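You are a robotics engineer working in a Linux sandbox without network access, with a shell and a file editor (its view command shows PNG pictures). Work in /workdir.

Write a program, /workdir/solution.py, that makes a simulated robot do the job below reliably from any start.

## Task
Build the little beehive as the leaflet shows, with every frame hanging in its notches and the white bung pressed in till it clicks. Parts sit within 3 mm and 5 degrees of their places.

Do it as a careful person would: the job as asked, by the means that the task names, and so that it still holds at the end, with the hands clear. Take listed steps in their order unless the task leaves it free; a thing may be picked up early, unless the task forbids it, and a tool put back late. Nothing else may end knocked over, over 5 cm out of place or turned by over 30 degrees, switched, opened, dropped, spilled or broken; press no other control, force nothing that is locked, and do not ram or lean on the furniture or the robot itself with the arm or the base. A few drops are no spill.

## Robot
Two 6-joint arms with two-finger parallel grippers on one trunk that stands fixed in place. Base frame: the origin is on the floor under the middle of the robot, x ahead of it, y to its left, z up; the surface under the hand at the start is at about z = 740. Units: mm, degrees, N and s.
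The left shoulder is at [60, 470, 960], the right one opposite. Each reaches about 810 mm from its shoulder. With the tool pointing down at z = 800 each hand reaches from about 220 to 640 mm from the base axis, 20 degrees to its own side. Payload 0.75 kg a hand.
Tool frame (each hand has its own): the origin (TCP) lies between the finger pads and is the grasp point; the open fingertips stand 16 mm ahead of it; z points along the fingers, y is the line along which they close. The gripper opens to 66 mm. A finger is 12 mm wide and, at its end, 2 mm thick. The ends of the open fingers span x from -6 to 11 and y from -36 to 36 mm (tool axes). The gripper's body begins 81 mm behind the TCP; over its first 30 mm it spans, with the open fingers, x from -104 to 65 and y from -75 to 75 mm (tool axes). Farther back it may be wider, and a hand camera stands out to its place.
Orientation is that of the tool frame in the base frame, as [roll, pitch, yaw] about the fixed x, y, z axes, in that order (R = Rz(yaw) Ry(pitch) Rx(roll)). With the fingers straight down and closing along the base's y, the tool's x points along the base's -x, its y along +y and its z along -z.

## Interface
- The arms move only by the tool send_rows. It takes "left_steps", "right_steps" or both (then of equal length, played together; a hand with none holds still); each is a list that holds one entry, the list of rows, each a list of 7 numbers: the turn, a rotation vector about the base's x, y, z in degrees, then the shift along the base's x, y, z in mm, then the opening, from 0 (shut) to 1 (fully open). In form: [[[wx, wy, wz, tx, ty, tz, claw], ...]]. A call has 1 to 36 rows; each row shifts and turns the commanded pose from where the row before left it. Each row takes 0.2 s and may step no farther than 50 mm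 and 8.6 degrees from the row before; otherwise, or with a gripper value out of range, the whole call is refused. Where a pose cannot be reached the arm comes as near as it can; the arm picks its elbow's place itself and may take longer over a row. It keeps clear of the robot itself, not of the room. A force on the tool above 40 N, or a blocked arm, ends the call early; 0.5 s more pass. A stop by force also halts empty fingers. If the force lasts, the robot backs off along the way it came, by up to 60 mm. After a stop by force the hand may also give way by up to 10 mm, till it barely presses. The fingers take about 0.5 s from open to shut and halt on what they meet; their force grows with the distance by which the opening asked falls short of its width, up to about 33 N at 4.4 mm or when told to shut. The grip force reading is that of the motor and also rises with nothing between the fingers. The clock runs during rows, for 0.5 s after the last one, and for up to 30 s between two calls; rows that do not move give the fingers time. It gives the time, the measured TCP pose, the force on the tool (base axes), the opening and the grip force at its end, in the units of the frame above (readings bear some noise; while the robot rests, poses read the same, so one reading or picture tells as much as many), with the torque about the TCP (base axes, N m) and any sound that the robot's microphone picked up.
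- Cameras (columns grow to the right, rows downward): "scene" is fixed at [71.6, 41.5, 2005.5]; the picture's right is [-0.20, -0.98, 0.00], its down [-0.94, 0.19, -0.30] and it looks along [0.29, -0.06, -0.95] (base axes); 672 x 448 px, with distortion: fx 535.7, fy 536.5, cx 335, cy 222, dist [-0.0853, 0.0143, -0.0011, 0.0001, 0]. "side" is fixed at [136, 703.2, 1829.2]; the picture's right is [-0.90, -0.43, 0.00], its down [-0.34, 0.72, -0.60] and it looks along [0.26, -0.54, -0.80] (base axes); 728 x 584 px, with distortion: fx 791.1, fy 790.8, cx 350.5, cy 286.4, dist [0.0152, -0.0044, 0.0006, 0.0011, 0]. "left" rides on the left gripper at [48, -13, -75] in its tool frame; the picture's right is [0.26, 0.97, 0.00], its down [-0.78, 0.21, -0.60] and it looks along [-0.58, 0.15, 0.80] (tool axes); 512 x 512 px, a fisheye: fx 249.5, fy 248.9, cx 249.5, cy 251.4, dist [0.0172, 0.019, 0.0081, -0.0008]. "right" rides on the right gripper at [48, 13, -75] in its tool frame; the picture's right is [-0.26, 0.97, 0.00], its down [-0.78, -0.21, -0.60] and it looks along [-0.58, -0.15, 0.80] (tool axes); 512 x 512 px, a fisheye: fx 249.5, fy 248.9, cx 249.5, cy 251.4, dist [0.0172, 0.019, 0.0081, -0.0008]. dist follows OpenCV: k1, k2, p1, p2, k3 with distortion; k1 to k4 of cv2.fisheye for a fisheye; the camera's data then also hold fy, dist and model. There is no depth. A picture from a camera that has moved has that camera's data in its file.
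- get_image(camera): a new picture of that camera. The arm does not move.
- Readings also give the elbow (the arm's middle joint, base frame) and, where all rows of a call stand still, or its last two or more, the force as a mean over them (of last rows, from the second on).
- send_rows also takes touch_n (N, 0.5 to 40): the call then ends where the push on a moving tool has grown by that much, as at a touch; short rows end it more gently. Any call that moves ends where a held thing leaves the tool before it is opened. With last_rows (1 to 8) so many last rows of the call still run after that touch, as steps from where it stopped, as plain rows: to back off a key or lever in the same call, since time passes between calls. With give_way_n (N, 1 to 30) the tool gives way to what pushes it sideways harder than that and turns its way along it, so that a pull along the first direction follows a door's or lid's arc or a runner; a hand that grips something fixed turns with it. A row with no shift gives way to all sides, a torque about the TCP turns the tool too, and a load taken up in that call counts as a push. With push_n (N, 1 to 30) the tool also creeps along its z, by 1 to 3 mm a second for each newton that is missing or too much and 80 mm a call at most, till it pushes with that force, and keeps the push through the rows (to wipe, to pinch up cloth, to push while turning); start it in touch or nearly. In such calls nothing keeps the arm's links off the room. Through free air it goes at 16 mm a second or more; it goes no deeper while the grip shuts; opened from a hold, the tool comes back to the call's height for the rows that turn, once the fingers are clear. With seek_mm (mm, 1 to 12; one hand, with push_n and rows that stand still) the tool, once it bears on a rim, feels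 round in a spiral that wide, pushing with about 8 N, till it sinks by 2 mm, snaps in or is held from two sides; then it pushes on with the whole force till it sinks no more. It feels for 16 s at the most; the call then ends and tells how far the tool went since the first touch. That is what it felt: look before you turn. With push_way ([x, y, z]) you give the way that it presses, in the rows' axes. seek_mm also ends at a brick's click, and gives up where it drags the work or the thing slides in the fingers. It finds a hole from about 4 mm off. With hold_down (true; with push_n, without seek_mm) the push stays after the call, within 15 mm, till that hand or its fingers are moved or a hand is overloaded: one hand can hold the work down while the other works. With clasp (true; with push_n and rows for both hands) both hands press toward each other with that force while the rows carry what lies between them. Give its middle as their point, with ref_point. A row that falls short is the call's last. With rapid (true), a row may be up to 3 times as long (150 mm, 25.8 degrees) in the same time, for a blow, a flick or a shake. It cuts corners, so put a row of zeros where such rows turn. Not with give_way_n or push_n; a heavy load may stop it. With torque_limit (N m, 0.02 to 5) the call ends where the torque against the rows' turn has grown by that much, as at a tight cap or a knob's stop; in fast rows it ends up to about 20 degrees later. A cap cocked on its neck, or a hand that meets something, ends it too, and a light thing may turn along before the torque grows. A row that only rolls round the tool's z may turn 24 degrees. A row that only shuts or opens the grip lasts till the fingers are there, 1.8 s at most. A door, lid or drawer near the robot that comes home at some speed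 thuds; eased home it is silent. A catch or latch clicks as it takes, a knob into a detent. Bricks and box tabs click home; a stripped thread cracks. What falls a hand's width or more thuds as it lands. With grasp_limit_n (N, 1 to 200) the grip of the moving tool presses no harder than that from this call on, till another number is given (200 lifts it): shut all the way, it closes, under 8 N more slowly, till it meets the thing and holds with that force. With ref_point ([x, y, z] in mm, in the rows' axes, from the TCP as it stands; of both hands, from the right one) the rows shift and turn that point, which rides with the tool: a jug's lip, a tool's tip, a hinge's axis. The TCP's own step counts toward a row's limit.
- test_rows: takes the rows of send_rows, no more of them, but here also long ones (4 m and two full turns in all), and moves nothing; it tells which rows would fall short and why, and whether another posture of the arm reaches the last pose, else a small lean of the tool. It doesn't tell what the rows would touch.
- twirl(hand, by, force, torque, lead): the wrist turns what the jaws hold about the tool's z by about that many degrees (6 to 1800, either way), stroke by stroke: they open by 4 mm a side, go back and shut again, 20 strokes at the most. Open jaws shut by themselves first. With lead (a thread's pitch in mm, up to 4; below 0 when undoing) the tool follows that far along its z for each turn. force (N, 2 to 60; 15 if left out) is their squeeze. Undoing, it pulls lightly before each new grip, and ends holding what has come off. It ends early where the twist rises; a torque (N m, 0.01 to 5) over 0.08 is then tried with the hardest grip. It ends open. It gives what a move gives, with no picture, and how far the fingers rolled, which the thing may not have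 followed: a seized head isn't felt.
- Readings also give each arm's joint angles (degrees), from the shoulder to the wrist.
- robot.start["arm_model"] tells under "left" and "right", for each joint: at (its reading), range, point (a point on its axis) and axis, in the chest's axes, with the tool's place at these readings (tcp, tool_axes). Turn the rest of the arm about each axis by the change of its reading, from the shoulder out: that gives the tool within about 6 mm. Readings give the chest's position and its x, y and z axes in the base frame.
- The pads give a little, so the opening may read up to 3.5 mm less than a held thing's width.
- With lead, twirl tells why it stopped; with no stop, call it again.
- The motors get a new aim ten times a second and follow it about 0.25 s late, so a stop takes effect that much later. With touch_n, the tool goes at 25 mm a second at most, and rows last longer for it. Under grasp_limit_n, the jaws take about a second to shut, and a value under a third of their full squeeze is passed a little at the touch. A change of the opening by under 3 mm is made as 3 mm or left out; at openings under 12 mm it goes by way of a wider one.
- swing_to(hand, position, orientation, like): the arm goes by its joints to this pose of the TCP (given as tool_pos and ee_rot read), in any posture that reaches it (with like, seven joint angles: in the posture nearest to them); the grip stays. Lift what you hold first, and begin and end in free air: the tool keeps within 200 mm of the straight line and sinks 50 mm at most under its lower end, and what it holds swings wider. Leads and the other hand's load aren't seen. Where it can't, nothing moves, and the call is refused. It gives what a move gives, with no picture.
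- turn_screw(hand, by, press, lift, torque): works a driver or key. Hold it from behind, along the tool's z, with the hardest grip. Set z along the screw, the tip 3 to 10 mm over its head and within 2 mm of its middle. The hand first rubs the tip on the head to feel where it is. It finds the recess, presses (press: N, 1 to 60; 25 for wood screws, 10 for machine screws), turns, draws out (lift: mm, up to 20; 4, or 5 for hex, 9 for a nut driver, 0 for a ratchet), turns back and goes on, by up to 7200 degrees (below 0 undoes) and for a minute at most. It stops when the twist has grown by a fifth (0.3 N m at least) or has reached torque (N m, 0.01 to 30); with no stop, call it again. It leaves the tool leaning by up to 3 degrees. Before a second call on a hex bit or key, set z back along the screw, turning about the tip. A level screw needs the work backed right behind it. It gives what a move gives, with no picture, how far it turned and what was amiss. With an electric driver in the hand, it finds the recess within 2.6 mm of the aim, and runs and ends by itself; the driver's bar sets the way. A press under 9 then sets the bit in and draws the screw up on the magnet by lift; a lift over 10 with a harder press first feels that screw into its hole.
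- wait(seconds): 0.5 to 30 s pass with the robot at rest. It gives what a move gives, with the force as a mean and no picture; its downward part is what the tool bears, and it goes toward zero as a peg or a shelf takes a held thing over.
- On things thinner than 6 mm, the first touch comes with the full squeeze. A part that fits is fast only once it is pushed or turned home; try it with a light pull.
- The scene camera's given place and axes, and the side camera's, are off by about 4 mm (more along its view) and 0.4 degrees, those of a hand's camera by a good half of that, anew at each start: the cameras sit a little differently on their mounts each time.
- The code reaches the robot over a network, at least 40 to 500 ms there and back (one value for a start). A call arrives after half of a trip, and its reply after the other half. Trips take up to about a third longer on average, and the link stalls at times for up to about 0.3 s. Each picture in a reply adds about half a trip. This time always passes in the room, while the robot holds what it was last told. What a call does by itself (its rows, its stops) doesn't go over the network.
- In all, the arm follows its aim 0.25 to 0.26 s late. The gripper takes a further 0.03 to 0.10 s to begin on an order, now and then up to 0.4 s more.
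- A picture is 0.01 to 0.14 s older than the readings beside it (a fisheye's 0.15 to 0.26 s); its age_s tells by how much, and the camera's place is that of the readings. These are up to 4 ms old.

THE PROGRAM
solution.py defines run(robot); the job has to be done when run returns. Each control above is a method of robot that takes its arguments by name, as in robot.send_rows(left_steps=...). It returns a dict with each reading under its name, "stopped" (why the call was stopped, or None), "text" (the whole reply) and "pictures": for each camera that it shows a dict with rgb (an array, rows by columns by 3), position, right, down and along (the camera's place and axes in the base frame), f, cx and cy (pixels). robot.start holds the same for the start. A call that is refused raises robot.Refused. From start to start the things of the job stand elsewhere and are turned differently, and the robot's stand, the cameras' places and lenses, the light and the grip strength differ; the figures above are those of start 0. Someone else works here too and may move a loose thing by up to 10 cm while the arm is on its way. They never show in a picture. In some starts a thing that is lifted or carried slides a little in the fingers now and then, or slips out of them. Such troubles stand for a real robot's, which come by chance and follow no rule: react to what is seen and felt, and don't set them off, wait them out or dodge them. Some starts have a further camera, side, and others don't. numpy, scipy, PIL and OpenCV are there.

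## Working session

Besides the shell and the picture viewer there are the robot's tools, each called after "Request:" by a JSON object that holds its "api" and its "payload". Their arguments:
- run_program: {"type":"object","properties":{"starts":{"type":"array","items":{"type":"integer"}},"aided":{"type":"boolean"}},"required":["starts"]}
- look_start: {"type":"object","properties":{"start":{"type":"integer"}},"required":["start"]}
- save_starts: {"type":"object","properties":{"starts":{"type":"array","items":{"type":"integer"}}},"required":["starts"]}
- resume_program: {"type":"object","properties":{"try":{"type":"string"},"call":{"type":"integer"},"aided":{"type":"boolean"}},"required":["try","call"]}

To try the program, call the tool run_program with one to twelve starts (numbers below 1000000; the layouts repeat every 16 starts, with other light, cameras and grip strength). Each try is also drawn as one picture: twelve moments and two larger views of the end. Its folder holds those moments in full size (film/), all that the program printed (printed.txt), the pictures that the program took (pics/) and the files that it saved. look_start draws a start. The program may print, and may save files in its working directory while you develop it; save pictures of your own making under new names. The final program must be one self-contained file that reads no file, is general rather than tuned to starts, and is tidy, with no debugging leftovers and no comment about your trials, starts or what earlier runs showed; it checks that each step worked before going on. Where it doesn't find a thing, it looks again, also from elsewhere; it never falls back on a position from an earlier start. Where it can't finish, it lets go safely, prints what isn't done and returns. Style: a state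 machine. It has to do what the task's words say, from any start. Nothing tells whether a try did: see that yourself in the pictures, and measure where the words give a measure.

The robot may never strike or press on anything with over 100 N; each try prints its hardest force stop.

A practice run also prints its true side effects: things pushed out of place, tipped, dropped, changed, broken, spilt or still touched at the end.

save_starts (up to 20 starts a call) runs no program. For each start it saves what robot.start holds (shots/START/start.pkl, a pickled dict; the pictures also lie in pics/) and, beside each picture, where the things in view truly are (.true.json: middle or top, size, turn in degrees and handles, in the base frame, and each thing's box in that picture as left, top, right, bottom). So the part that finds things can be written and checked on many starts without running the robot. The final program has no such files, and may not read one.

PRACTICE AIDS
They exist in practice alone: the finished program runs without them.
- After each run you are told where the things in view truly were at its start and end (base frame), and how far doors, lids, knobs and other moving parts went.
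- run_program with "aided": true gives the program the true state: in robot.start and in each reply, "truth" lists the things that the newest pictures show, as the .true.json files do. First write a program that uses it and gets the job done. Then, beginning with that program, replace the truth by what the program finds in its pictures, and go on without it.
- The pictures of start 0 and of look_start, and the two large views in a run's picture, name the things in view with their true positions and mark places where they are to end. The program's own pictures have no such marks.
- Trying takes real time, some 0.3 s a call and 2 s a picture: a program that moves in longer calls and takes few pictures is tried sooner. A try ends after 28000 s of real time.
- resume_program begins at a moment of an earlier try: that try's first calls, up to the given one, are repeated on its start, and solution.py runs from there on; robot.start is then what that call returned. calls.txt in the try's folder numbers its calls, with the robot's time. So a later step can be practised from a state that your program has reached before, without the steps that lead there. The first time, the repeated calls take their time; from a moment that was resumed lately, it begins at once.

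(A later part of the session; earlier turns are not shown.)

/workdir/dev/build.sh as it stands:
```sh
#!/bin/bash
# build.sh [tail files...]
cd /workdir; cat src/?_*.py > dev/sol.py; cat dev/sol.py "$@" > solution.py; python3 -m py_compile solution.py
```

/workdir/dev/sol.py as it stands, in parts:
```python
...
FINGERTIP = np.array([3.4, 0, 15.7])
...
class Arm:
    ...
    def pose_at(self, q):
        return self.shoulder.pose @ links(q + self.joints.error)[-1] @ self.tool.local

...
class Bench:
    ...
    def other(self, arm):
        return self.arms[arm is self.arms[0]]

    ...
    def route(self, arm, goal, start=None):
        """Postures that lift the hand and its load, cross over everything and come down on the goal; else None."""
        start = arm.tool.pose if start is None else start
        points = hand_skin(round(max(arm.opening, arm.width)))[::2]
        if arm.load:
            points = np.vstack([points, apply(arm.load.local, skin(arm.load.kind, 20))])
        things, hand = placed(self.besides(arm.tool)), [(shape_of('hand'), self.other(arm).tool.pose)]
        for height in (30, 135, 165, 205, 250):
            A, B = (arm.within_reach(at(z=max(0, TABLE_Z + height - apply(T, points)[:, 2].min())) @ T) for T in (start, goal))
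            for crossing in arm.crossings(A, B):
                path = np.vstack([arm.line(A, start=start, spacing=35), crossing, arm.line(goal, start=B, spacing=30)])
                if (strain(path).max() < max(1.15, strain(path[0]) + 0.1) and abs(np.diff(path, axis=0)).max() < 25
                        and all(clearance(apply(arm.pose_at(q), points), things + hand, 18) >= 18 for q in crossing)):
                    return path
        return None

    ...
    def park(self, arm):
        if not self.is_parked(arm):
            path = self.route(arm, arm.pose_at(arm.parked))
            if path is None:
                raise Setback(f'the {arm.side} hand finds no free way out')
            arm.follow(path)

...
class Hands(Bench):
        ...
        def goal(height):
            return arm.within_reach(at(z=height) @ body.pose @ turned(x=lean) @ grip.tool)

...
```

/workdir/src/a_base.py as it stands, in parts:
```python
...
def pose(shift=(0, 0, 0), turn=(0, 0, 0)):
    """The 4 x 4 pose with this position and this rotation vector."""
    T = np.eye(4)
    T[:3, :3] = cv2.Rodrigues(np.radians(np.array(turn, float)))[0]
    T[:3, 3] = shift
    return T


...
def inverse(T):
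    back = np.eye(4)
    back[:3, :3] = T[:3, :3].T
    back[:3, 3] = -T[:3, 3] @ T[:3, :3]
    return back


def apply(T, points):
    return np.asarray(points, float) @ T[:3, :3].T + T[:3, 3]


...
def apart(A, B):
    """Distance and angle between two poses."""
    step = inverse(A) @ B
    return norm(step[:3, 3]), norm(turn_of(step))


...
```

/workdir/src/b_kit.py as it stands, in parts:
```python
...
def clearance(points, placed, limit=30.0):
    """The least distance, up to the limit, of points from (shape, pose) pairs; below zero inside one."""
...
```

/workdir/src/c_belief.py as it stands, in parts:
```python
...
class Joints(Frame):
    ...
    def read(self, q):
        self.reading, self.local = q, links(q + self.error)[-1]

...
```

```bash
    lift = 25 if in_rack or part.root.kind in ('block', part.kind) else 100
    for lean in (0, -7, 7, -13, 13) if in_rack else (0,):
        T = part.pose @ turned(x=lean)
        costs = np.maximum(*(effort(arm.posture(T @ at(z=z) @ tools)) for z in (0, lift))) / 2 + (lean / 8) ** 2
        for grip, cost in zip(grips, costs):
            if (cost < picks.get(grip, [np.inf])[0] and grip.room(T, obstacles, 12 + 3.5 * abs(lean)) > 1.5
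                    and grip.room(at(z=HOVER) @ T, obstacles, FULL_OPENING) > 6):
                picks[grip] = cost, lean
    return picks


def hooks_of(kind):
    """Grips that are rolled toward either finger: too skew to lift a thing, but good to draw it over the table."""
    hooks = []
    for grip, roll in itertools.product(grips_of(kind), (-30, -20, -10, 0, 10, 20, 30)):
        rise = (grip.width / 2 + 7) * abs(np.sin(np.radians(roll)))
        tool = at(z=rise) @ grip.tool @ pose(FINGERTIP, (roll, 0, 0)) @ pose(-FINGERTIP)
        hooks.append(Grip(tool, grip.width + abs(roll) / 4, grip.cost + (roll / 20) ** 2))
    return hooks
'''
s=s.replace("TILTS = (-20, 0, 10, 20, 30, 40, 50, 60, 68)\n","TILTS = (-20, 0, 10, 20, 30, 40, 50, 60, 68)\nHOVER = 55\n")
open(f,'w').write(s)
E
cat > src/h_plan.py <<'E'


# ---------------------------------------------------------------------------------------------------- planning

HIVE_MIDDLE = at(x=-20)


def outline(shape, T):
    return cv2.convexHull(np.float32(apply(T, shape.corners)[:, :2]))[:, 0]


class TableMap:
    """How far each spot lies from some (shape, pose) pairs, and from the end of what is known to be table."""
    CELL = 2.0

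    def __init__(self, obstacles, known):
        free = np.zeros(np.int32(np.ptp(WORK_AREA, axis=0) / self.CELL)[::-1], np.uint8)
        cv2.fillConvexPoly(free, self.cells(known), 1)
        free = cv2.dilate(free, np.ones((25, 25)))
        for shape, T in obstacles:
            cv2.fillConvexPoly(free, self.cells(outline(shape, T)), 0)
        self.distance = (ndimage.distance_transform_edt(free) - ndimage.distance_transform_edt(1 - free)) * self.CELL

    def cells(self, spots):
        return np.int32(np.rint((np.clip(spots, WORK_AREA[0], WORK_AREA[1] - self.CELL) - WORK_AREA[0]) / self.CELL))

    def room(self, stands, half):
        """The clearance of a rectangle with these half sizes at each stand (x, y, yaw)."""
        grid = np.array(list(itertools.product(*(np.linspace(-h, h, int(h / 8) + 2) for h in half))))
        grid = grid[(abs(grid) == half).any(1) | (np.arange(len(grid)) % 3 == 0)]
        cos, sin = np.cos(np.radians(stands[:, 2])), np.sin(np.radians(stands[:, 2]))
        least = np.inf
        for x, y in grid:
            i, j = self.cells(stands[:, :2] + np.c_[cos * x - sin * y, sin * x + cos * y]).T
            least = np.minimum(least, self.distance[j, i])
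        return least


class HiveRoutes:
    """All stands (x, y, yaw) of the hive's middle on a grid, and the cost of sliding it between them."""
    AXES = (np.arange(310, 721, 10.0), np.arange(-330, 201, 10.0), np.arange(-180, 180, 7.5))
    HALF = (139, 74)
    SHIFT_COST = 1.5

    def __init__(self, table, start):
        axes = [axis + value - axis[abs(axis - value).argmin()] for axis, value in zip(self.AXES, start)]
        stands = np.stack(np.meshgrid(*axes, indexing='ij'), -1)
        room = table.room(stands.reshape(-1, 3), self.HALF).reshape(stands.shape[:3])
        free = room >= min(5, table.room(start[None], self.HALF)[0] - 1)
        self.stands, self.toll = stands[free], 1 + np.maximum(0, 16 - room[free]) ** 2 / 30
        self.here = norm(self.stands - start, axis=1).argmin()
        number = np.pad(np.where(free, np.cumsum(free).reshape(free.shape) - 1, -1), ((1, 1), (1, 1), (0, 0)),
                        constant_values=-1)
        joins = []
        for step in list(itertools.product((-1, 0, 1), repeat=3))[:13]:
            other = np.roll(number, step, (0, 1, 2))
            a, b = number[(number >= 0) & (other >= 0)], other[(number >= 0) & (other >= 0)]
            joins.append((norm(np.multiply(step, (0.04, 0.04, 0.1))) * (self.toll[a] + self.toll[b]) / 2, a, b))
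        cost, a, b = map(np.concatenate, zip(*joins))
        count = len(self.stands)
        self.graph = sparse.csr_matrix((np.r_[cost, cost], (np.r_[a, b], np.r_[b, a])), (count, count + 1))

    def cheapest(self, costs):
        """The least total of steps that have these costs by stand, and the route that leads to each step."""
        ahead, count, choices = 0, len(self.stands), []
        for number, cost in reversed(list(enumerate(costs))):
            staying = ahead + np.minimum(cost, OUT_OF_REACH) + 0.01
            graph = sparse.vstack([self.graph * (1 + 0.04 * number), sparse.csr_matrix(np.r_[staying, 0])])
            moving, toward = csgraph.dijkstra(graph, indices=count, return_predecessors=True)
            ahead = np.minimum(staying, moving[:count] + self.SHIFT_COST)
            choices.insert(0, (ahead < staying, toward))
        path, routes = [self.here], []
        for moves, toward in choices:
            path = path[-1:]
            while moves[path[0]] and toward[path[-1]] != count:
                path.append(toward[path[-1]])
            routes.append(np.c_[self.stands[path, :2], np.unwrap(self.stands[path, 2], period=360)])
        return ahead[self.here], routes

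    def plan(self, steps):
        """The cheapest routes, leaving out stands at which the hand would meet something."""
        costs = [step.cost(self.stands) for step in steps]
        for _ in range(12):
            total, routes = self.cheapest(costs)
            extras = [min(step.best(hive_at(route[-1]))[0], OUT_OF_REACH) - cost[self.near(route[-1]).argmin()]
                      for step, route, cost in zip(steps, routes, costs)]
            if max(extras) < 2:
                break
            for extra, route, cost in zip(extras, routes, costs):
                cost += (extra >= 2) * extra * (self.near(route[-1]) < 25)
        return total + sum(extra for extra in extras if extra >= 2), routes

    def near(self, stand):
        return np.hypot(norm(self.stands[:, :2] - stand[:2], axis=1), 2 * wrap(self.stands[:, 2] - stand[2]))


def stand_of(T):
    return np.r_[(T @ HIVE_MIDDLE)[:2, 3], yaw_of(T)]


def hive_at(stand):
    return at(*stand[:2], TABLE_Z, stand[2]) @ inverse(HIVE_MIDDLE)


OUT_OF_REACH = 50.0
Way = collections.namedtuple('Way', 'arm grip lean place slide cost')


class Reach:
    """What the best of some ways into a seat costs an arm, by the hive's distance and turn from its shoulder."""
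    DISTANCES, TURNS = np.arange(380, 860, 10), np.arange(-180, 181, 5)
    HIVES = np.array([hive_at((d, 0, t)) for d, t in itertools.product(DISTANCES, TURNS)])

    def __init__(self, arm, seat, ways):
        self.arm, self.ways = arm, ways
        self.tools = np.array([[at(z=z) @ way.place @ way.grip.tool for z in (way.slide, seat.above)] for way in ways])
        best = np.full(len(self.HIVES), OUT_OF_REACH)
        for way, tools in zip(ways, np.round(at(z=-SHOULDER[arm.side][2]) @ self.tools, 6) + 0):
            best = np.minimum(best, way.cost + self.efforts(tools.tobytes()))
        self.table = best.reshape(len(self.DISTANCES), -1)

    @staticmethod
    @functools.lru_cache(None)
    def efforts(tools):
        return np.float16(effort(joints_for(Reach.HIVES @ np.frombuffer(tools).reshape(2, 1, 4, 4))).max(0))

    def cost(self, stands, margin=6):
        x, y = (stands[:, :2] - self.arm.shoulder.pose[:2, 3]).T
        turn = wrap(stands[:, 2] - np.degrees(np.arctan2(y, x)))
        cells = [(np.hypot(x, y) + margin - self.DISTANCES[0]) / 10, (turn - self.TURNS[0]) / 5]
        return ndimage.map_coordinates(self.table, cells, order=1, cval=OUT_OF_REACH)

    def priced(self, hive):
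        return [(way.cost + cost, way) for way, cost in zip(self.ways, effort(self.arm.posture(hive @ self.tools)).max(1))]


class Step:
    """A part, its seat, and the ways in which the arms can take it there past some obstacles."""

    def __init__(self, arms, seat, part, obstacles, failures):
        self.seat, self.part, self.obstacles = seat, part, obstacles
        picks = [picks_of(arm, part, obstacles) for arm in arms]
        self.too_far = not any(grip in pick for pick in picks for grip, *_ in ways_into(seat))
        if self.too_far:        # it will be drawn nearer first
            nearest = min(arms, key=lambda arm: apart(arm.shoulder.pose, part.pose)[0])
            picks = [dict.fromkeys(grips_of(part.kind) if arm is nearest else [], (0, 0)) for arm in arms]
        ways = [[Way(arm, grip, pick[grip][1], place, slide, cost + pick[grip][0] + failures[arm, grip])
                 for grip, place, slide, cost in ways_into(seat) if grip in pick] for arm, pick in zip(arms, picks)]
        self.reaches = [Reach(arm, seat, own) for arm, own in zip(arms, ways) if own]

    def cost(self, stands):
        return np.min([reach.cost(stands) for reach in self.reaches], 0)

    def best(self, hive):
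        """The cheapest way that is free with the hive at this pose, and its cost."""
        built = [(shape, hive @ T) for shape, T in self.seat.hive]
        for cost, way in sorted((priced for reach in self.reaches for priced in reach.priced(hive)), key=lambda p: p[0]):
            if (cost < np.inf and way.grip.room(hive @ at(z=way.slide) @ way.place, self.obstacles, 8) > 5
                    and (self.too_far or self.part.root.kind == 'floor' or way.grip.room(self.part.pose, built, 24) > 5)):
                return cost, way
        return np.inf, None
E
python3 - <<'E'
f='/workdir/src/i_bench.py';s=open(f).read()
a=s.index('    def find(self');b=s.index('    def view_of')
s=s[:a]+'''    def agreement(self, root):
        """What part of the edges of a thing, and of all that it holds, the last picture confirmed."""
        group = self.group(root)
        return sum(body.match * body.shown for body in group) / max(sum(body.shown for body in group), 1)

    def find(self, picture, roots, within=np.inf):
        """Searches a picture for things that stand on the table, and gives those that it found."""
        finder, found = Finder(picture, self.rng), []
        finder.leave_out(self.besides(*roots))
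        for root in roots:
            rest, group, saved, trials = rest_pose(root.kind), self.group(root), self.belief.save(), []
            results = finder.find(placed(group, rest @ inverse(root.pose)), root.pose[:2, 3], within)
            results = dev_find(root, results)  # DEV
            for score, shift in results:
                root.put(None, shift @ rest, 4 * ON_TABLE)
                Sighting(picture, group).match_bodies(self.rng)
                trials.append((score + 2 * self.agreement(root), shift))
                self.belief.restore(saved)
            worth, shift = max(trials, key=lambda trial: trial[0], default=(0, None))
            if worth > 1.3:
                root.put(None, shift @ rest, 4 * ON_TABLE)
                finder.leave_out(group)
                found.append(root)
                for body in group:
                    body.found = True
        self.match(picture)
        return found

    def locate(self, root):
        """Looks for a thing from ever more places, till a hand's camera has confirmed it."""
        def confirmed():
            arm = self.nearest_arm(root.pose[:3, 3])
            picture = self.inspect(arm, apply(root.pose, root.shape.bounds.mean(0)))
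            return self.agreement(root) > GOOD_MATCH or self.find(picture, [root], 150) and self.agreement(root) > GOOD_MATCH

        if root.found and confirmed():
            return
        for name in self.fixed_cameras:
            for arm in self.arms:
                self.park(arm)
            if self.find(self.picture(name), [root]) and confirmed():
                return
        for y, x in itertools.product((0, 250, -250, -500), (380, 600)):
            spot = np.array([x, y, TABLE_Z + 100])
            if self.find(self.inspect(self.nearest_arm(spot), spot), [root]) and confirmed():
                return
        raise Lost(f'the {root.kind} is nowhere to be seen')

    def confirm(self, arm, body):
        """Makes sure, from where the hand is, that a thing is still in its place."""
        before = body.pose
        body.root.loosen(2 * ON_TABLE)
        picture = self.look(arm)
        if self.agreement(body.root) < GOOD_MATCH:
            if not self.find(picture, [body.root], 150) or self.agreement(body.root) < GOOD_MATCH:
                self.doubtful.append(body.root)
                raise Setback(f'the {body.kind} is not where it was')
        distance, angle = apart(before, body.pose)
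        if distance > 12 or angle > 6 and body.kind != 'bung':
            raise Setback(f'the {body.kind} has moved')

'''+s[b:]
s=s.replace('''        self.hive = self.body('floor')
''','''        self.hive = self.body('floor')
        self.doubtful = []
''')
s=s.replace('''    def group(self, root):''','''    def nearest_arm(self, spot):
        return min(self.arms, key=lambda arm: norm(arm.shoulder.pose[:3, 3] - spot))

    def roots(self):
        return [body for body in self.bodies if body.parent is None]

    def group(self, root):''')
s=s.replace('''    # ------------------------------------------------------------------------------------------------ looking
''','''    def obstacles(self, *roots):
        return placed(self.besides(*roots)) + [(shape_of('table'), np.eye(4))]

    # ------------------------------------------------------------------------------------------------ looking
''')
open(f,'w').write(s)
f='/workdir/src/f_arm.py';s=open(f).read()
s=s.replace('''    """A step did not work as meant."""
''','''    """A step did not work as meant."""


class Lost(Setback):
    """A thing that the job needs can't be found or taken."""
''');open(f,'w').write(s)
f='/workdir/src/e_find.py';s=open(f).read()
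s=s.replace('def guesses(self, template, count):','def guesses(self, template, count, spot, within):')
s=s.replace('''        points, materials = template.points[:, :t''','''        usable &= norm(spots - spot, axis=1) < within + template.radius
        points, materials = template.points[:, :t''')
s=s.replace('def find(self, parts):','def find(self, parts, spot, within):').replace('self.guesses(template, 4000)','self.guesses(template, 4000, spot, within)')
s=s.replace('''        return sorted(results, key=lambda result: -result[0])''','''        results.sort(key=lambda result: -result[0])
        return [result for result in results if result[0] > max(0.3, results[0][0] - 0.8)]''')
open(f,'w').write(s)
E
cat > src/j_hands.py <<'E'


# ---------------------------------------------------------------------------------------------------- handling

IN_HAND = np.array([0.8, 0.15, 0.8, 0.3, 1.6, 0.3])     # a held thing mostly slides along the pads and swivels on them


def misfit(part, goal):
    """How far, at most, a part's corners lie beside and above where they would be at the goal."""
    rim = part.shape.corners * (1, 1, 0) * (part.kind != 'bung')
    miss = apply(part.pose, rim) - apply(goal, rim)
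    return norm(miss[:, :2], axis=1).max(), miss[:, 2].max()


class Hands(Bench):
    """Taking, sliding, steering and letting go of things."""

    def widest_gap(self, grip, T, gaps, obstacles):
        return max(gaps, key=lambda gap: min(grip.room(T, obstacles, gap), 3) + gap / 20)

    def reach_for(self, arm, body, grip, lean=0):
        """Puts the open fingers round a thing."""
        def goal(height):
            return arm.within_reach(at(z=height) @ body.pose @ turned(x=lean) @ grip.tool)

        tips = inverse(grip.tool) @ pose(apply(grip.tool, FINGERTIP))
        arm.opening = FULL_OPENING
        self.travel(arm, goal(HOVER))
        self.confirm(arm, body)
        if not lean:
            arm.opening = min(grip.width + self.widest_gap(grip, body.pose, (8, 12, 18, 24), self.obstacles()), FULL_OPENING)
        for height in (38, 0):
            arm.guide(tips, goal(height) @ tips)
        self.confirm(arm, body)
        if apart(arm.tool.pose @ tips, goal(0) @ tips)[0] > 1.2:
            arm.guide(tips, goal(0) @ tips)
        if apart(arm.tool.pose @ tips, goal(0) @ tips)[0] > 4:
            raise Setback(f'the fingers did not get round the {body.kind}')

    def shut_on(self, arm, body, grip):
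        arm.relax()
        arm.open_to(0)
        if not max(grip.width - 4.5, 0.5) < arm.width < grip.width + 3:
            raise Setback(f'the fingers missed the {body.kind}')

    def let_go(self, arm):
        """Opens as far as there is room, and rises clear."""
        arm.relax()
        here = Grip(arm.tool.pose, arm.width + 1, 0)
        arm.open_to(here.width + self.widest_gap(here, np.eye(4), (4, 7, 10, 16), self.obstacles()))
        arm.load = None
        arm.rise(45)

    def slide(self, body, grips, path, shut):
        """Slides a thing over the table along as much of a path as one grip allows."""
        others, options = self.obstacles(body), []
        for arm, grip in itertools.product(self.arms, grips):
            costs = effort(arm.posture(path @ grip.tool))
            count = np.r_[costs, np.inf].argmax()
            if count > 1:
                options.append((grip.cost + costs[:count].max() + self.failures[arm, grip], count, arm, grip))
        best = np.inf, 0, None, None
        for cost, count, arm, grip in sorted(options, key=lambda option: option[0]):
            if cost < best[0] and min(grip.room(body.pose, self.obstacles(), 10),
                                      grip.room(at(z=HOVER) @ body.pose, others, FULL_OPENING) - 5) > 0.8:
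                count = next((i for i in range(count) if grip.room(path[i], others, 16) < 6), count)
                cost += (count < len(path)) * 3 * len(path) / max(count - 1, 1e-9)
                best = min(best, (cost, count, arm, grip), key=lambda option: option[0])
        _, count, arm, grip = best
        if count < 2:
            raise Setback(f'no hand can slide the {body.kind}')
        self.failures[arm, grip] += 1
        self.reach_for(arm, body, grip)
        if shut:
            self.shut_on(arm, body, grip)
        else:
            arm.open_to(grip.width + 5)
        try:
            for stretch in np.array_split(path[1:count], (count + 4) // 6):
                body.hand_to(arm.tool)
                arm.follow(arm.line(*(stretch @ grip.tool), spacing=12), np.zeros(6))
                self.set_down(body)
                self.look(arm)
                if abs(wrap(yaw_of(body.pose) - yaw_of(stretch[-1]))) > 12:
                    break
            else:
                self.failures[arm, grip] -= 1
        finally:
            self.set_down(body)
        self.let_go(arm)
        self.confirm(arm, body)

    def set_down(self, body):
        body.put(None, at(*body.pose[:2, 3], TABLE_Z, yaw_of(body.pose)), (4, 4, 0.03, 0.02, 0.02, 3))

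    def post_watcher(self, arm, spot, tools, side):
        """Brings the free hand to where its camera sees a spot, clear of the working hand's poses, if it can."""
        watcher = self.other(arm)
        try:
            view = self.view_of(watcher, spot, tools, side)
            watcher.opening = FULL_OPENING
            self.travel(watcher, view)
            return [watcher, arm]
        except Setback:
            if not watcher.command_known:
                raise
            self.park(watcher)
            return [arm]

    def watch(self, eyes, part, slip=1):
        """Looks where a held part is now. Tells whether any picture confirmed it."""
        pad, seen = inverse(part.local) @ PAD, False
        self.hive.loosen(0.5 * ON_TABLE)
        part.loosen(slip * IN_HAND, pad)
        for arm in eyes:
            picture = self.look(arm)
            if part.shown > 30 and part.match < GOOD_MATCH + 0.1 and not seen:
                saved, match = self.belief.save(), part.match
                part.loosen(5 * IN_HAND, pad)
                self.match(picture)
                if part.match < max(match + 0.1, GOOD_MATCH):
                    self.belief.restore(saved)
            seen |= part.match > GOOD_MATCH
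        return seen

    def steer(self, eyes, goal, free):
        """Brings a held part to a pose (a function of the belief) by sight. False if it snags on the way."""
        arm = eyes[-1]
        part, high = arm.load, 0
        for _ in range(4):
            grasp = part.local
            arm.guide(part.local, goal(), free, insist=high > 1.5 and not free)
            if not self.watch(eyes, part):
                return False
            aside, high = misfit(part, goal())
            dev_steer(self, arm, goal())  # DEV
            if aside < 0.9 and high < 1.5:
                return True
            if not free and high > 3 and misfit(part, arm.tool.pose @ grasp)[1] > 2:
                return False
        return aside < 2 and high < 2.5
E
cat > src/k_job.py <<'E'


# ---------------------------------------------------------------------------------------------------- the job

class Job(Hands):
    """The state machine. Each state is a method that returns the next one."""
    PATIENCE = 12

    def __init__(self, robot):
        super().__init__(robot)
        self.fitted, self.failures, self.setbacks = {}, collections.Counter(), 0
        self.known_table = self.routes = None
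        self.part = self.way = self.seat = self.base = self.home = self.eyes = None

    def run(self):
        state = self.survey
        while state:
            dev_state(self, state)  # DEV
            try:
                state = state()
            except (Setback, self.robot.Refused) as trouble:
                print('Setback:', trouble)
                dev_trouble(self, trouble)  # DEV
                self.setbacks += self.PATIENCE // 2 if isinstance(trouble, Lost) else 1
                state = self.recover if self.setbacks < 2 * self.PATIENCE else None
        missing = [seat.kind for seat in LEAFLET if seat not in self.fitted]
        print('Not fitted: ' + ', '.join(missing) if missing else 'The hive is built.')

    # ------------------------------------------------------------------------------------------------ deciding

    def survey(self):
        """Finds everything from above, then confirms it from near by."""
        for arm in self.arms:
            if not arm.camera.checked:
                picture = Picture(self.robot.start['pictures'][arm.side], arm.camera)
                arm.camera.checked = Sighting(picture, [arm.tool]).match_fingers(self.rng)
            arm.swing(arm.parked)
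        for name in self.fixed_cameras:
            self.find(self.picture(name), [root for root in self.roots() if not root.found])
        for root in sorted(self.roots(), key=lambda root: (not root.found, -root.pose[1, 3])):
            if root.kind != 'leaflet' and (root.shown < 60 or self.agreement(root) < 0.65 or root is self.hive):
                self.locate(root)
        self.known_table = cv2.convexHull(np.vstack([outline(*thing) for thing in placed(self.besides())]))[:, 0]
        return self.choose

    def review(self):
        """Finds again whatever is no longer where it was."""
        while self.doubtful:
            self.locate(self.doubtful[-1])
            self.doubtful.pop()
        picture = self.picture('scene')
        for root in self.roots():
            root.loosen(0.5 * ON_TABLE)
        self.match(picture)
        gone = [root for root in self.roots() if root.shown and self.agreement(root) < 0.3 and root.kind != 'leaflet']
        if gone:
            self.find(picture, gone, 130)

    def steps_ahead(self):
        """The open seats in the leaflet's order, each with the handiest part that is left for it."""
        steps, taken = [], []
        for seat in LEAFLET[len(self.fitted):]:
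            parts = [body for body in self.bodies if body.kind == seat.kind and body not in (*self.fitted.values(), *taken)]
            taken.append(min(parts, key=lambda part: (part.root is not self.hive, part.local[1, 3], -part.local[0, 3])
                             if part.kind == 'side wall' else (part.root is not self.hive, -part.local[0, 3])))
            steps.append(Step(self.arms, seat, taken[-1], self.obstacles(self.hive, *taken), self.failures))
        return steps

    def table_map(self, *without):
        return TableMap(placed(self.besides(*without)), self.known_table)

    def choose(self):
        """Plans where the hive must stand for each part, and picks what to do first."""
        if len(self.fitted) == len(LEAFLET) or self.setbacks >= self.PATIENCE:
            return self.finish
        self.review()
        steps, stand = self.steps_ahead(), stand_of(self.hive.pose)
        self.part = steps[0].part
        if steps[0].too_far:
            return self.draw_near
        total, self.routes = HiveRoutes(self.table_map(self.hive), stand).plan(steps)
        small = [root for root in self.roots() if root.kind in ('feeder', 'bung')]
        if small and total > 6:
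            cheaper, routes = HiveRoutes(self.table_map(self.hive, *small), stand).plan(steps)
            if cheaper + 5 < total:
                self.routes = routes
                for self.part in small:
                    if len(routes[0]) > 1 and TableMap(placed([self.part]), WHOLE_AREA).room(routes[0], HiveRoutes.HALF).min() < 6:
                        return self.set_aside
        dev_plan(self, total, steps)  # DEV
        if len(self.routes[0]) > 1:
            return self.slide_hive
        self.part, self.seat, self.base, self.way = steps[0].part, steps[0].seat, self.hive, steps[0].best(self.hive.pose)[1]
        if self.way is None:
            raise Lost(f'no hand can bring the {self.part.kind} to its place')
        return self.take

    # ------------------------------------------------------------------------------------------------ making room

    def slide_hive(self):
        self.setbacks += 0.5
        route = self.routes[0]
        route[1:-1] = (route[:-2] + 2 * route[1:-1] + route[2:]) / 4
        self.slide(self.hive, grips_of('floor'), np.array([hive_at(stand) for stand in route]), shut=True)
        return self.choose

    def draw_near(self):
        """Hooks a part that is too far away to be lifted, and draws it toward the arm."""
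        part = self.part
        if part.parent:
            raise Lost(f'no hand reaches the {part.kind}')
        self.setbacks += 0.5
        toward = unit((self.nearest_arm(part.pose[:3, 3]).shoulder.pose - part.pose)[:2, 3])
        path = np.array([at(*distance * toward) @ part.pose for distance in range(0, 111, 10)])
        room = self.table_map(part).room(np.c_[path[:, :2, 3], np.full(len(path), yaw_of(part.pose))], part.shape.bounds[1, :2])
        self.slide(part, hooks_of(part.kind), path[:max(np.r_[room < min(room[0], 8), True].argmax(), 3)], shut=False)
        return self.choose

    def set_aside(self):
        """Picks a handy spot, off all the hive's routes, for a small part that is in their way."""
        part, obstacles = self.part, self.obstacles(self.part)
        swept = [(self.hive.shape, hive_at(stand)) for stand in np.vstack(self.routes)]
        spots = np.array(list(itertools.product(range(230, 760, 15), range(-600, 500, 15), range(0, 360, 30))), float)
        room = TableMap(placed(self.besides(part)) + swept, self.known_table).room(spots, part.shape.bounds[1, :2])
        roomiest = np.argsort(self.rng.random(len(room)) * 5 - np.minimum(room, 45))[:1500]
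        places, room = np.array([at(x, y, TABLE_Z, yaw) for x, y, yaw in spots[roomiest]]), room[roomiest]
        options = []
        for arm in self.arms:
            efforts = {grip: effort(arm.posture(places @ grip.tool)) for grip in grips_of(part.kind)}
            unhandy = 2 * np.minimum(list(efforts.values()), 2).mean(0) + (30 / np.clip(room, 1, 60)) ** 2
            for grip, (cost, _) in picks_of(arm, part, obstacles).items():
                costs = grip.cost + cost + self.failures[arm, grip] + efforts[grip] + unhandy
                options += [Way(arm, grip, 0, places[i], 0, costs[i]) for i in np.argsort(costs)[:30] if costs[i] < 30]
        for self.way in sorted(options, key=lambda way: way.cost):
            if self.way.grip.room(self.way.place, obstacles, 16) > 5:
                self.seat, self.base = Seat(part.kind, self.way.place, [0], straight(20)), None
                return self.take
        raise Lost(f'there is no room to set the {part.kind} aside')

    # ------------------------------------------------------------------------------------------------ fitting a part

    def take(self):
        arm, grip, part = self.way.arm, self.way.grip, self.part
        self.failures[arm, grip] += 1
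        self.reach_for(arm, part, grip, self.way.lean)
        self.shut_on(arm, part, grip)
        self.home = part.parent, part.local
        part.root.loosen(ON_TABLE)
        part.put(arm.tool, inverse(grip.tool), (0.2,) * 6)
        arm.load = part
        self.watch([arm], part, 2)
        arm.guide(part.local, part.pose @ at(z=22))
        return self.carry

    def base_pose(self):
        """The pose of what the seat belongs to, shifted by the play of the parts that guide into it."""
        guides = [(part.local @ inverse(seat.poses[0]), seat) for seat, part in self.fitted.items() if seat.kind == self.seat.guide]
        if not guides:
            return self.base.pose if self.base else np.eye(4)
        spots = np.array([self.seat.poses[0][:3, 3] + (0, seat.poses[0][1, 3], 0) for _, seat in guides])
        shifts = np.array([apply(T, spot) for (T, _), spot in zip(guides, spots)]) - spots
        yaw = -np.degrees(shifts[:, 0] @ spots[:, 1] / (spots[:, 1] @ spots[:, 1] + 1e-9))
        return self.base.pose @ at(*(spots + shifts).mean(0)[:2], 0, yaw) @ at(*-spots.mean(0)[:2])

    def stations(self):
        """The way down for the part as it now lies in the hand, as far as the gripper has room."""
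        arm, part, seat = self.way.arm, self.part, self.seat
        grip, base = Grip(inverse(part.local), self.way.grip.width, 0), self.base_pose()
        slides = np.linspace(self.way.slide, max(seat.slide, self.way.slide), 5)
        slide = next((z for z in slides if grip.room(base @ at(z=z) @ self.way.place, self.obstacles(part), 4) > 0), slides[-1])
        return min((seat.stations(self.way.place, slide, side) for side in (1, -1)),
                   key=lambda stations: strain(arm.posture(base @ np.array(stations) @ grip.tool)).max())

    def carry(self):
        """Brings the part over its place, and the other hand's camera beside it."""
        arm, part = self.way.arm, self.part
        if arm.width < max(self.way.grip.width - 5, 0.5):
            raise Setback(f'the {part.kind} has slipped out')
        self.watch([arm], part, 2)
        tools = self.base_pose() @ np.array(self.stations()) @ inverse(part.local)
        self.travel(arm, arm.within_reach(at(z=10) @ tools[0]))
        spot = apply(self.base_pose() @ self.way.place, (0, 0, 0))
        spot[2] = TABLE_Z + (50 if part.kind == 'gate' or self.base is not self.hive else POST_TOP)
        self.eyes = self.post_watcher(arm, spot, tools, -self.hive.pose[:3, 0] if part.kind == 'gate' else None)
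        arm.tool.loosen(2 * arm.WOBBLE)
        self.watch(self.eyes, part, 3)
        return self.insert

    def insert(self):
        """Lowers the part from station to station; where it snags, it is lifted and lowered anew."""
        for _ in range(4):
            stations = self.stations()
            if self.part.kind == 'bung' and self.base is self.hive:
                stations[-1] = at(z=5) @ stations[-1]
            if all(self.steer(self.eyes, lambda: self.base_pose() @ T, free=T is stations[0]) for T in stations):
                return self.release
        raise Setback(f'the {self.part.kind} does not go in')

    def release(self):
        self.part.hand_to(self.base)
        self.let_go(self.way.arm)
        place = inverse(self.base.pose) @ self.base_pose() @ self.way.place if self.base else self.way.place
        self.part.put(self.base, place, (1, 1, 2, 1, 1, 1) if self.base else 2 * ON_TABLE)
        return self.press if self.part.kind == 'bung' and self.base is self.hive else self.check

    def press(self):
        """Presses on the bung with the shut fingertips, harder and harder, till it clicks."""
        arm, bung = self.way.arm, self.part
        for eye in self.eyes:
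            self.look(eye)
        top = pose(apply(bung.pose, (0, 0, bung.shape.bounds[1, 2])))
        tips = inverse(arm.tool.pose) @ pose(apply(arm.tool.pose, FINGERTIP + (4, 0, 0)))
        arm.open_to(0)
        arm.guide(tips, at(z=12) @ top)
        arm.guide(tips, at(z=3) @ top)
        rest = arm.force[2]
        for _ in range(16):
            arm.guide(tips, at(z=-3) @ top, free=False, insist=True)
            dev_steer(self, arm, top @ inverse(tips))  # DEV
            if arm.clicks or arm.force[2] - rest > 29:
                break
        arm.relax()
        arm.rise(45)
        bung.loosen((1, 1, 3, 2, 2, 0))
        return self.check

    def check(self):
        """Looks whether the part sits in its place now that the hand has left it."""
        part, seen = self.part, False
        self.hive.loosen(ON_TABLE)
        self.way.arm.open_to(FULL_OPENING)
        for eye in self.eyes:
            self.look(eye)
            seen |= part.match > GOOD_MATCH
        if not seen:
            raise Setback(f'the {part.kind} is not seen in its place')
        distance, angle = apart(part.local, self.way.place)
        dev_check(self, part)  # DEV
        if self.base is self.hive:
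            if distance > 2.6 or angle > 4:
                raise Setback(f'the {part.kind} sits {distance:.1f} mm and {angle:.1f} degrees off')
            self.fitted[self.seat], self.setbacks = part, 0
        self.failures.clear()
        return self.choose

    # ------------------------------------------------------------------------------------------------ setbacks and end

    def recover(self):
        """Gets the hands into free air, and goes on from there."""
        for arm in self.arms:
            if arm.load and arm.width < max(self.way.grip.width - 5, 0.5):
                arm.load.put(*self.home, IN_STAND)
                arm.load = None
            if arm.load:
                arm.rise(max(TABLE_Z + 160 - apply(arm.load.pose, arm.load.shape.corners)[:, 2].min(), 5))
            elif not self.is_parked(arm):
                self.let_go(arm)
            if not arm.command_known:
                arm.swing(arm.joints.reading)
        if self.known_table is None:
            return self.survey
        return self.carry if any(arm.load for arm in self.arms) else self.choose

    def finish(self):
        for arm in self.arms:
            self.park(arm)
        return None


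def run(robot):
    Job(robot).run()
E
sed -i 's/^WORK_AREA = np.array(\[(120, -800), (1000, 800)\])/&\nWHOLE_AREA = np.array([(x, y) for x, y in zip(WORK_AREA[[0, 0, 1, 1], 0], WORK_AREA[[0, 1, 1, 0], 1])])/' src/e_find.py
python3 - <<'E'
f='/workdir/dev/tail.py';s=open(f).read()
s=s[:s.index('def run(robot)')]
s=s.replace("if b.match is not None","if b.shown")
s+='''STOP=[4];NTR=[0]
def dev_state(J,state):
    w=J.way
    log('==',state.__name__,J.part and J.part.kind,f'{w.arm.side} grip {w.grip.tool[:3,3]} tilt {np.degrees(np.arccos(-w.grip.tool[2,2])):.0f} lean {w.lean} slide {w.slide} cost {w.cost:.1f}' if state.__name__=='take' else '')
def dev_trouble(J,t):
    log('TROUBLE',t);NTR[0]+=1
    if NTR[0]>=STOP[0]: raise RuntimeError('enough')
def dev_plan(J,total,steps): log('plan %.0f'%total,stand_of(J.hive.pose),' '.join('%s->(%.0f,%.0f,%.0f)'%(s.seat.kind[:3],*r[-1]) for s,r in zip(steps,J.routes) if len(r)>1))
def dev_steer(J,arm,goal):
    p=arm.load
    if p: log('  steer z%.0f'%(goal[2,3]-TABLE_Z-J.way.place[2,3]%TABLE_Z),'miss',tw(inverse(goal)@p.pose),'hand',tw(inverse(PAD)@p.local@J.way.grip.tool@PAD)[[0,2,4]],'Fz',arm.force[2],dev_true(p))
    else: log('  press',(arm.tool.pose@PAD-goal@PAD)[:3,3],arm.force,dev_true(J.part))
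def dev_check(J,p): log('CHECK',p.kind,tw(inverse(J.way.place)@p.local),dev_true(p))
def run(robot):
    try: Job(Rec(robot)).run()
    except Exception: log(traceback.format_exc())
    log('END cpu',time.process_time())
'''
s=s.replace('''T=inverse(h[0][0])@T;return f"TRUE in hive {T[:3,3]} yaw {yaw_of(T):.0f} tilt {t['tilt']}"''','''m=TRUE[t['name']][1];return f"T-B {apply(inverse(h[0][0])@T,m)-apply(inverse(JOB[0].hive.pose)@body.pose,m)} tilt {t['tilt']}"''')
s=s.replace("def dev_state(J,state):\n","JOB=[0]\ndef dev_state(J,state):\n    JOB[0]=J\n")
open(f,'w').write(s)
E
cat > dev/sim.py <<'E'
"""kinematic dry run of the whole job: sim.py layouts..."""
import sys,os,pickle,time,multiprocessing as mp,traceback
sys.path[:0]=['/workdir','/workdir/dev'];os.makedirs('/tmp/sim',exist_ok=True);os.chdir('/workdir/dev')
import fit0
os.chdir('/tmp/sim')
import solution as S
from solution import *
os.chdir('/workdir/dev')
KIND={'side':'side wall','end':'end wall','entrance':'entrance wall','crown':'crown board'}
def seg(a,b,n=8): return np.linspace(a,b,n)
class Fake:
    class Refused(Exception): pass
    def __init__(s,n): s.start=pickle.load(open(f'../shots/{n%32}/start.pkl','rb'));s.r={k:v for k,v in s.start.items() if k!='pictures'};s.r['stopped']=None;s.r['text']='';s.C={};s.q={};s.n=0;s.t=0;s.truth=None;s.hits={}
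    def out(s,h):
        T=pose(SHOULDER[h])@links(s.q[h])[-1];s.r[h+'_tool_pos']=T[:3,3];s.r[h+'_ee_rot']=Rotation.from_matrix(T[:3,:3]).as_euler('xyz',degrees=True);s.n+=1;return dict(s.r)
    def swing_to(s,hand,position,orientation,like):
        s.C[hand]=pose(position,Rotation.from_euler('xyz',orientation,degrees=True).as_rotvec(degrees=True));s.q[hand]=joints_for(inverse(pose(SHOULDER[hand]))@s.C[hand]);return s.out(hand)
    def send_rows(s,**kw):
        h='left' if 'left_steps' in kw else 'right';J=s.J;arm=[a for a in J.arms if a.side==h][0];rows=kw[h+'_steps'][0]
        B=J.besides(arm.tool);o=J.other(arm);OL=[pose(SHOULDER[o.side])@L for L in links(s.q[o.side])]
        for row in rows:
            p=s.C[h][:3,3]+row[3:6];s.C[h]=pose(turn=row[:3])@s.C[h];s.C[h][:3,3]=p;s.t+=.2
            od=joints_for(inverse(pose(SHOULDER[h]))@s.C[h]);dn,up=arm.leads(s.q[h])-arm.learnt-arm.drift;s.q[h]=np.clip(s.q[h],od-up,od-dn)
            L=[pose(SHOULDER[h])@L for L in links(s.q[h])];P=apply(L[-1],hand_skin(round(max(arm.opening,arm.width))))
            hit=lambda k,c:s.hits.__setitem__(k,min(s.hits.get(k,99),round(c)))
            if clearance(P,placed(B),0)<-1:
                for b in B:
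                    c=clearance(P,placed([b]),0)
                    if c<-1: hit(f'{s.state}:{J.part and J.part.kind}:hand-{b.kind}',c)
            d=norm(np.vstack([seg(L[2][:3,3],L[3][:3,3]),seg(L[3][:3,3],L[5][:3,3])[:5]])[:,None]-np.vstack([seg(OL[2][:3,3],OL[3][:3,3]),seg(OL[3][:3,3],OL[5][:3,3])[:5]]),axis=2).min()
            if d<130: hit(f'{s.state}:arms',d-130)
            c=clearance(P,[(shape_of('hand'),OL[-1])],15)
            if c<15: hit(f'{s.state}:{J.part and J.part.kind}:hands',c)
        w=rows[-1][6]*66;s.r[h+'_gripper_width']=w if w>0 else s.held;s.t+=.7
        s.r['text']='click' if s.state=='press' else ''
        return s.out(h)
class Dry(Job):
    def picture(s,name): s.robot.pics+=1
    def match(s,p):
        for b in s.bodies: b.shown,b.match=100,.9
    def look(s,arm): s.robot.pics+=1;s.match(0)
    def find(s,p,roots,within=0): s.match(0);return roots
    def shut_on(s,arm,body,grip): s.robot.held=grip.width-.5;Job.shut_on(s,arm,body,grip)
    def press(s): s.robot.held=0;return Job.press(s)
def job(n):
    t0=time.process_time();R=Fake(n);R.pics=0;S.REC[0]=R;S.LOG=open(f'/tmp/sim/{n}.txt','w');S.NTR[0]=0;J=R.J=Dry(R);out=[]
    for a in J.arms: a.camera.checked=True
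    W=[(KIND.get(k,k),T) for k,T in fit0.world(fit0.truth(n%32))]
    for b in J.bodies:
        b.found=True
        if b.kind=='leaflet': b.local=at(max(apply(T,shape_of(k).corners)[:,0].max() for k,T in W if abs(T[1,3])<300)+30,0)@rest_pose('leaflet')
        elif not b.parent: b.local=[T for k,T in W if k==b.kind][0]
    rng=np.random.default_rng(n)
    if n>=32:
        for i in range(1000):
            b=J.body(rng.choice(MOVE));T=at(*rng.uniform(-100,100,2)*.8)@b.pose@at(yaw=rng.uniform(-25,25));known=cv2.convexHull(np.vstack([outline(*t) for t in placed(J.besides())]))[:,0]
            if norm((T-b.pose)[:2,3])>50 and TableMap(placed(J.besides(b)),known).room(np.array([[*apply(T,b.shape.bounds.mean(0))[:2],yaw_of(T)]]),np.ptp(b.shape.bounds,axis=0)[:2]/2)[0]>12: out.append(f'[{b.kind} {(T-b.pose)[:2,3]}]');b.local=T;break
    def st(J,state):
        R.state=k=state.__name__;dev_state(J,state)
        if k=='take': out.append('%s%s%.0f%s%s'%(J.part.kind[:3],J.way.arm.side[0].upper(),np.degrees(np.arccos(-J.way.grip.tool[2,2])),'/%d'%J.way.lean if J.way.lean else '','v%d'%J.way.slide if J.way.slide else ''))
        if k in('set_aside','draw_near'): out.append(k.upper())
        if k=='slide_hive': out.append('(%.0f,%.0f,%.0f)'%tuple(J.routes[0][-1]-J.routes[0][0]))
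    def tr(J,t): out.append(f'<{R.state}: {t}>');dev_trouble(J,t)
    S.dev_state=st;S.dev_trouble=tr;S.print=lambda *a,**k:print(*a,**k) if k else 0
    try: J.run()
    except RuntimeError: pass
    except Exception: out.append(traceback.format_exc()[-900:])
    return f"{n}: {len(J.fitted)} done t{R.t:.0f} calls{R.n} pics{R.pics} cpu{time.process_time()-t0:.0f} "+' '.join(out)+(f'\n     HITS {R.hits}' if R.hits else '')
MOVE=os.environ.get('MOVE','floor,feeder,bung,crown board,roof').split(',')
if __name__=='__main__':
    for r in mp.Pool(2).imap(job,[int(a) for a in sys.argv[1:]]): print(r,flush=True)
E
export OMP_NUM_THREADS=1 OPENBLAS_NUM_THREADS=1; dev/build.sh dev/tail.py; python3 dev/sim.py 4 13
```

```text
4: 14 done t622 calls274 pics260 cpu49 (-40,70,0) sidL40v30 (-10,-30,-22) sidL20 endL40v30 entL20 gatL20 feeR20 excL30 fraL20 fraL20 fraL20 fraL10 croR20 bunL40 rooR10
     HITS {'slide_hive:side wall:hands': -23, 'take:gate:hand-floor': -2, 'press:bung:hand-bung': -6}
13: 14 done t597 calls262 pics260 cpu43 (-30,80,-8) sidL40v30 sidL20 endL40v40 entL10 gatL20 feeR20 excL30 fraL20 fraL20 fraL10 fraL10 croR30 bunR50 rooR40
     HITS {'slide_hive:side wall:hands': -12, 'carry:frame:hands': 5, 'take:crown board:hands': 15, 'press:bung:hand-bung': -6}
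```

```bash
cd /workdir; cat > dev/ed.py <<'E'
import glob
def sub(a,b):
    fs=[f for f in glob.glob('/workdir/src/*.py')+['/workdir/dev/tail.py'] if a in open(f).read()]
    assert len(fs)==1,(a,fs);s=open(fs[0]).read();assert s.count(a)==1,(a,s.count(a));open(fs[0],'w').write(s.replace(a,b))
def cut(a,b,new):
    fs=[f for f in glob.glob('/workdir/src/*.py')+['/workdir/dev/tail.py'] if a in open(f).read()]
    assert len(fs)==1,(a,fs);s=open(fs[0]).read();assert s.count(a)==1,(a,s.count(a));i=s.index(a);j=s.index(b,i+1) if b else len(s);open(fs[0],'w').write(s[:i]+new+s[j:])
E
cd dev; python3 - <<'E'
from ed import *
sub('''                        and all(clearance(apply(arm.pose_at(q), points), things + hand, 18) >= 18 for q in crossing)):''','''                        and all(clearance(apply(arm.pose_at(q), points), things, 18) >= 18 for q in crossing)
                        and all(clearance(apply(arm.pose_at(q), points), hand, 30) >= 30 for q in path)):''')
sub('''        tips = inverse(grip.tool) @ pose(apply(grip.tool, FINGERTIP))
''','''        tips = inverse(grip.tool) @ pose(apply(grip.tool, FINGERTIP))
        if body is self.hive or apart(self.other(arm).tool.pose, goal(0))[0] < 330:
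            self.park(self.other(arm))
''')
E
cd ..; export OMP_NUM_THREADS=1 OPENBLAS_NUM_THREADS=1; dev/build.sh dev/tail.py; python3 dev/sim.py 0 1 2 3 5 6 7 8 9 10 11 12 14 15
```

```text
0: 0 done t46 calls21 pics12 cpu30 (50,60,90) <choose: no hand can bring the side wall to its place> <choose: no hand can bring the side wall to its place>
1: 14 done t637 calls283 pics287 cpu44 (0,50,15) sidL50v30 (-50,20,-38) sidL30/7 endL60v30 entL20 gatL30 feeR20 excL40 fraL30 fraL20 fraL20 fraL20 croR30 bunR20 DRAW_NEAR rooR40
     HITS {'take:gate:hand-floor': -3, 'press:bung:hand-bung': -6}
2: 14 done t739 calls315 pics310 cpu61 SET_ASIDE feeR20 SET_ASIDE bunR10 (-110,10,8) sidL60v40 sidL40v30 endR60/7v40 entL50v20 gatL20 (30,30,-30) feeR10 excL60 fraL50v4 fraL40 fraL40 fraL40 croR10 bunR10 DRAW_NEAR rooR20
     HITS {'take:feeder:hand-floor': -5, 'carry:entrance wall:hand-floor': -3, 'take:bung:hand-crown board': -2, 'take:bung:hand-floor': -1, 'press:bung:hand-bung': -6}
3: 14 done t593 calls263 pics264 cpu33 sidL60v40 (-40,50,-30) sidL20 endL40v40 entL20 gatL30 feeR10 excL30 fraL30 fraL20 fraL20 fraL20 croR20 bunR10 rooR20
     HITS {'take:feeder:hand-floor': -3, 'press:bung:hand-bung': -6}
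5: 14 done t659 calls287 pics286 cpu42 (-50,10,-75) sidL50v30 sidL40v30 (10,0,-60) endL40v40 (-30,10,22) entL30 gatL40 feeR10 excL40 fraL30 fraL30 fraL20 fraL20 croR20 bunR10 rooR40
     HITS {'press:bung:hand-bung': -5}
6: 14 done t648 calls276 pics270 cpu34 (-60,30,38) sidL40v30 (10,40,-30) sidL20/7 endL40v20 entL20 gatL20 feeR20 excL20 fraL20 fraL20 fraL10 fraL10 croR30 bunR20 rooR40
     HITS {'press:bung:hand-bung': -6}
7: 14 done t775 calls317 pics304 cpu53 SET_ASIDE feeR10 (-70,-10,105) sidL60v40 sidL50/13v30 (40,40,-105) endL40v40 (-70,0,150) entL40v20 gatL30 feeR30 (0,-10,30) excL60 fraL50v4 fraL40 fraL40 fraL40v4 croR20 bunL50 rooR20
     HITS {'take:feeder:hand-floor': -5, 'press:bung:hand-bung': -6}
8: 14 done t663 calls286 pics285 cpu38 (10,50,30) sidL40v30 (-30,10,-45) sidL20 endL40v40 entL20 gatL20 feeR30v3 excL30 fraL30 fraL20 fraL20 fraL20 (-20,-80,0) croR20 bunL40 rooR30
     HITS {'press:bung:hand-bung': -6}
9: 14 done t652 calls284 pics272 cpu44 (-60,40,45) sidL40v30 sidL20 (60,-10,-52) endL40v20 (-50,10,30) entL20 gatL20 feeR20 excL40 fraL30 fraL30 fraL20 fraL20 croR30 bunR10 rooR30
     HITS {'press:bung:hand-bung': -6}
10: 14 done t602 calls261 pics246 cpu32 (-90,60,8) sidL60v40 sidL20 endL40v30 entL10 gatL20 feeR20 excL30 fraL20 fraL20 fraL20 fraL10 croR30 bunR20 rooR40
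     HITS {'press:bung:hand-bung': -6}
11: 14 done t713 calls307 pics289 cpu47 (-20,50,8) sidL60v40 sidL40v30 SET_ASIDE feeR10 (-20,-80,-75) endL40v40 (10,70,60) entL30v10 gatL30 (10,0,-30) feeR10 excL40 fraL30 fraL40 fraL30 fraL40 croR20 bunR10 rooR20
     HITS {'press:bung:hand-bung': -6}
12: 14 done t715 calls309 pics301 cpu184 SET_ASIDE feeR10 (-20,50,30) sidL60v40 sidL50/7v40 (-20,-60,-98) endL40v40 (10,80,68) entL40v20 gatL40 (0,-20,-22) feeR10 excL60 fraL50v4 fraL40 fraL40 fraL40v4 croR20 bunR20 rooR20
     HITS {'press:bung:hand-bung': -6, 'take:roof:hand-floor': -2}
14: 14 done t766 calls317 pics305 cpu47 SET_ASIDE feeL20 SET_ASIDE bunR10 (-140,-60,-105) sidL40v30 sidL60v40 (20,20,45) endL40v30 (-30,-10,-30) entL30 gatL20 feeR20 excL50 fraL40v4 fraL40 fraL20 fraL20 croR10 bunR20 rooR10
     HITS {'press:bung:hand-bung': -6}
15: 14 done t697 calls294 pics281 cpu66 (-90,-20,120) sidL30 sidL40/7 endL20 (50,30,-142) entL40v20 gatL20 feeR30 (-80,10,30) excL40 fraL30 fraL20 fraL20 fraL10 croR20 bunL30 rooR20
     HITS {'take:gate:hand-floor': -4, 'press:bung:hand-bung': -5}
```

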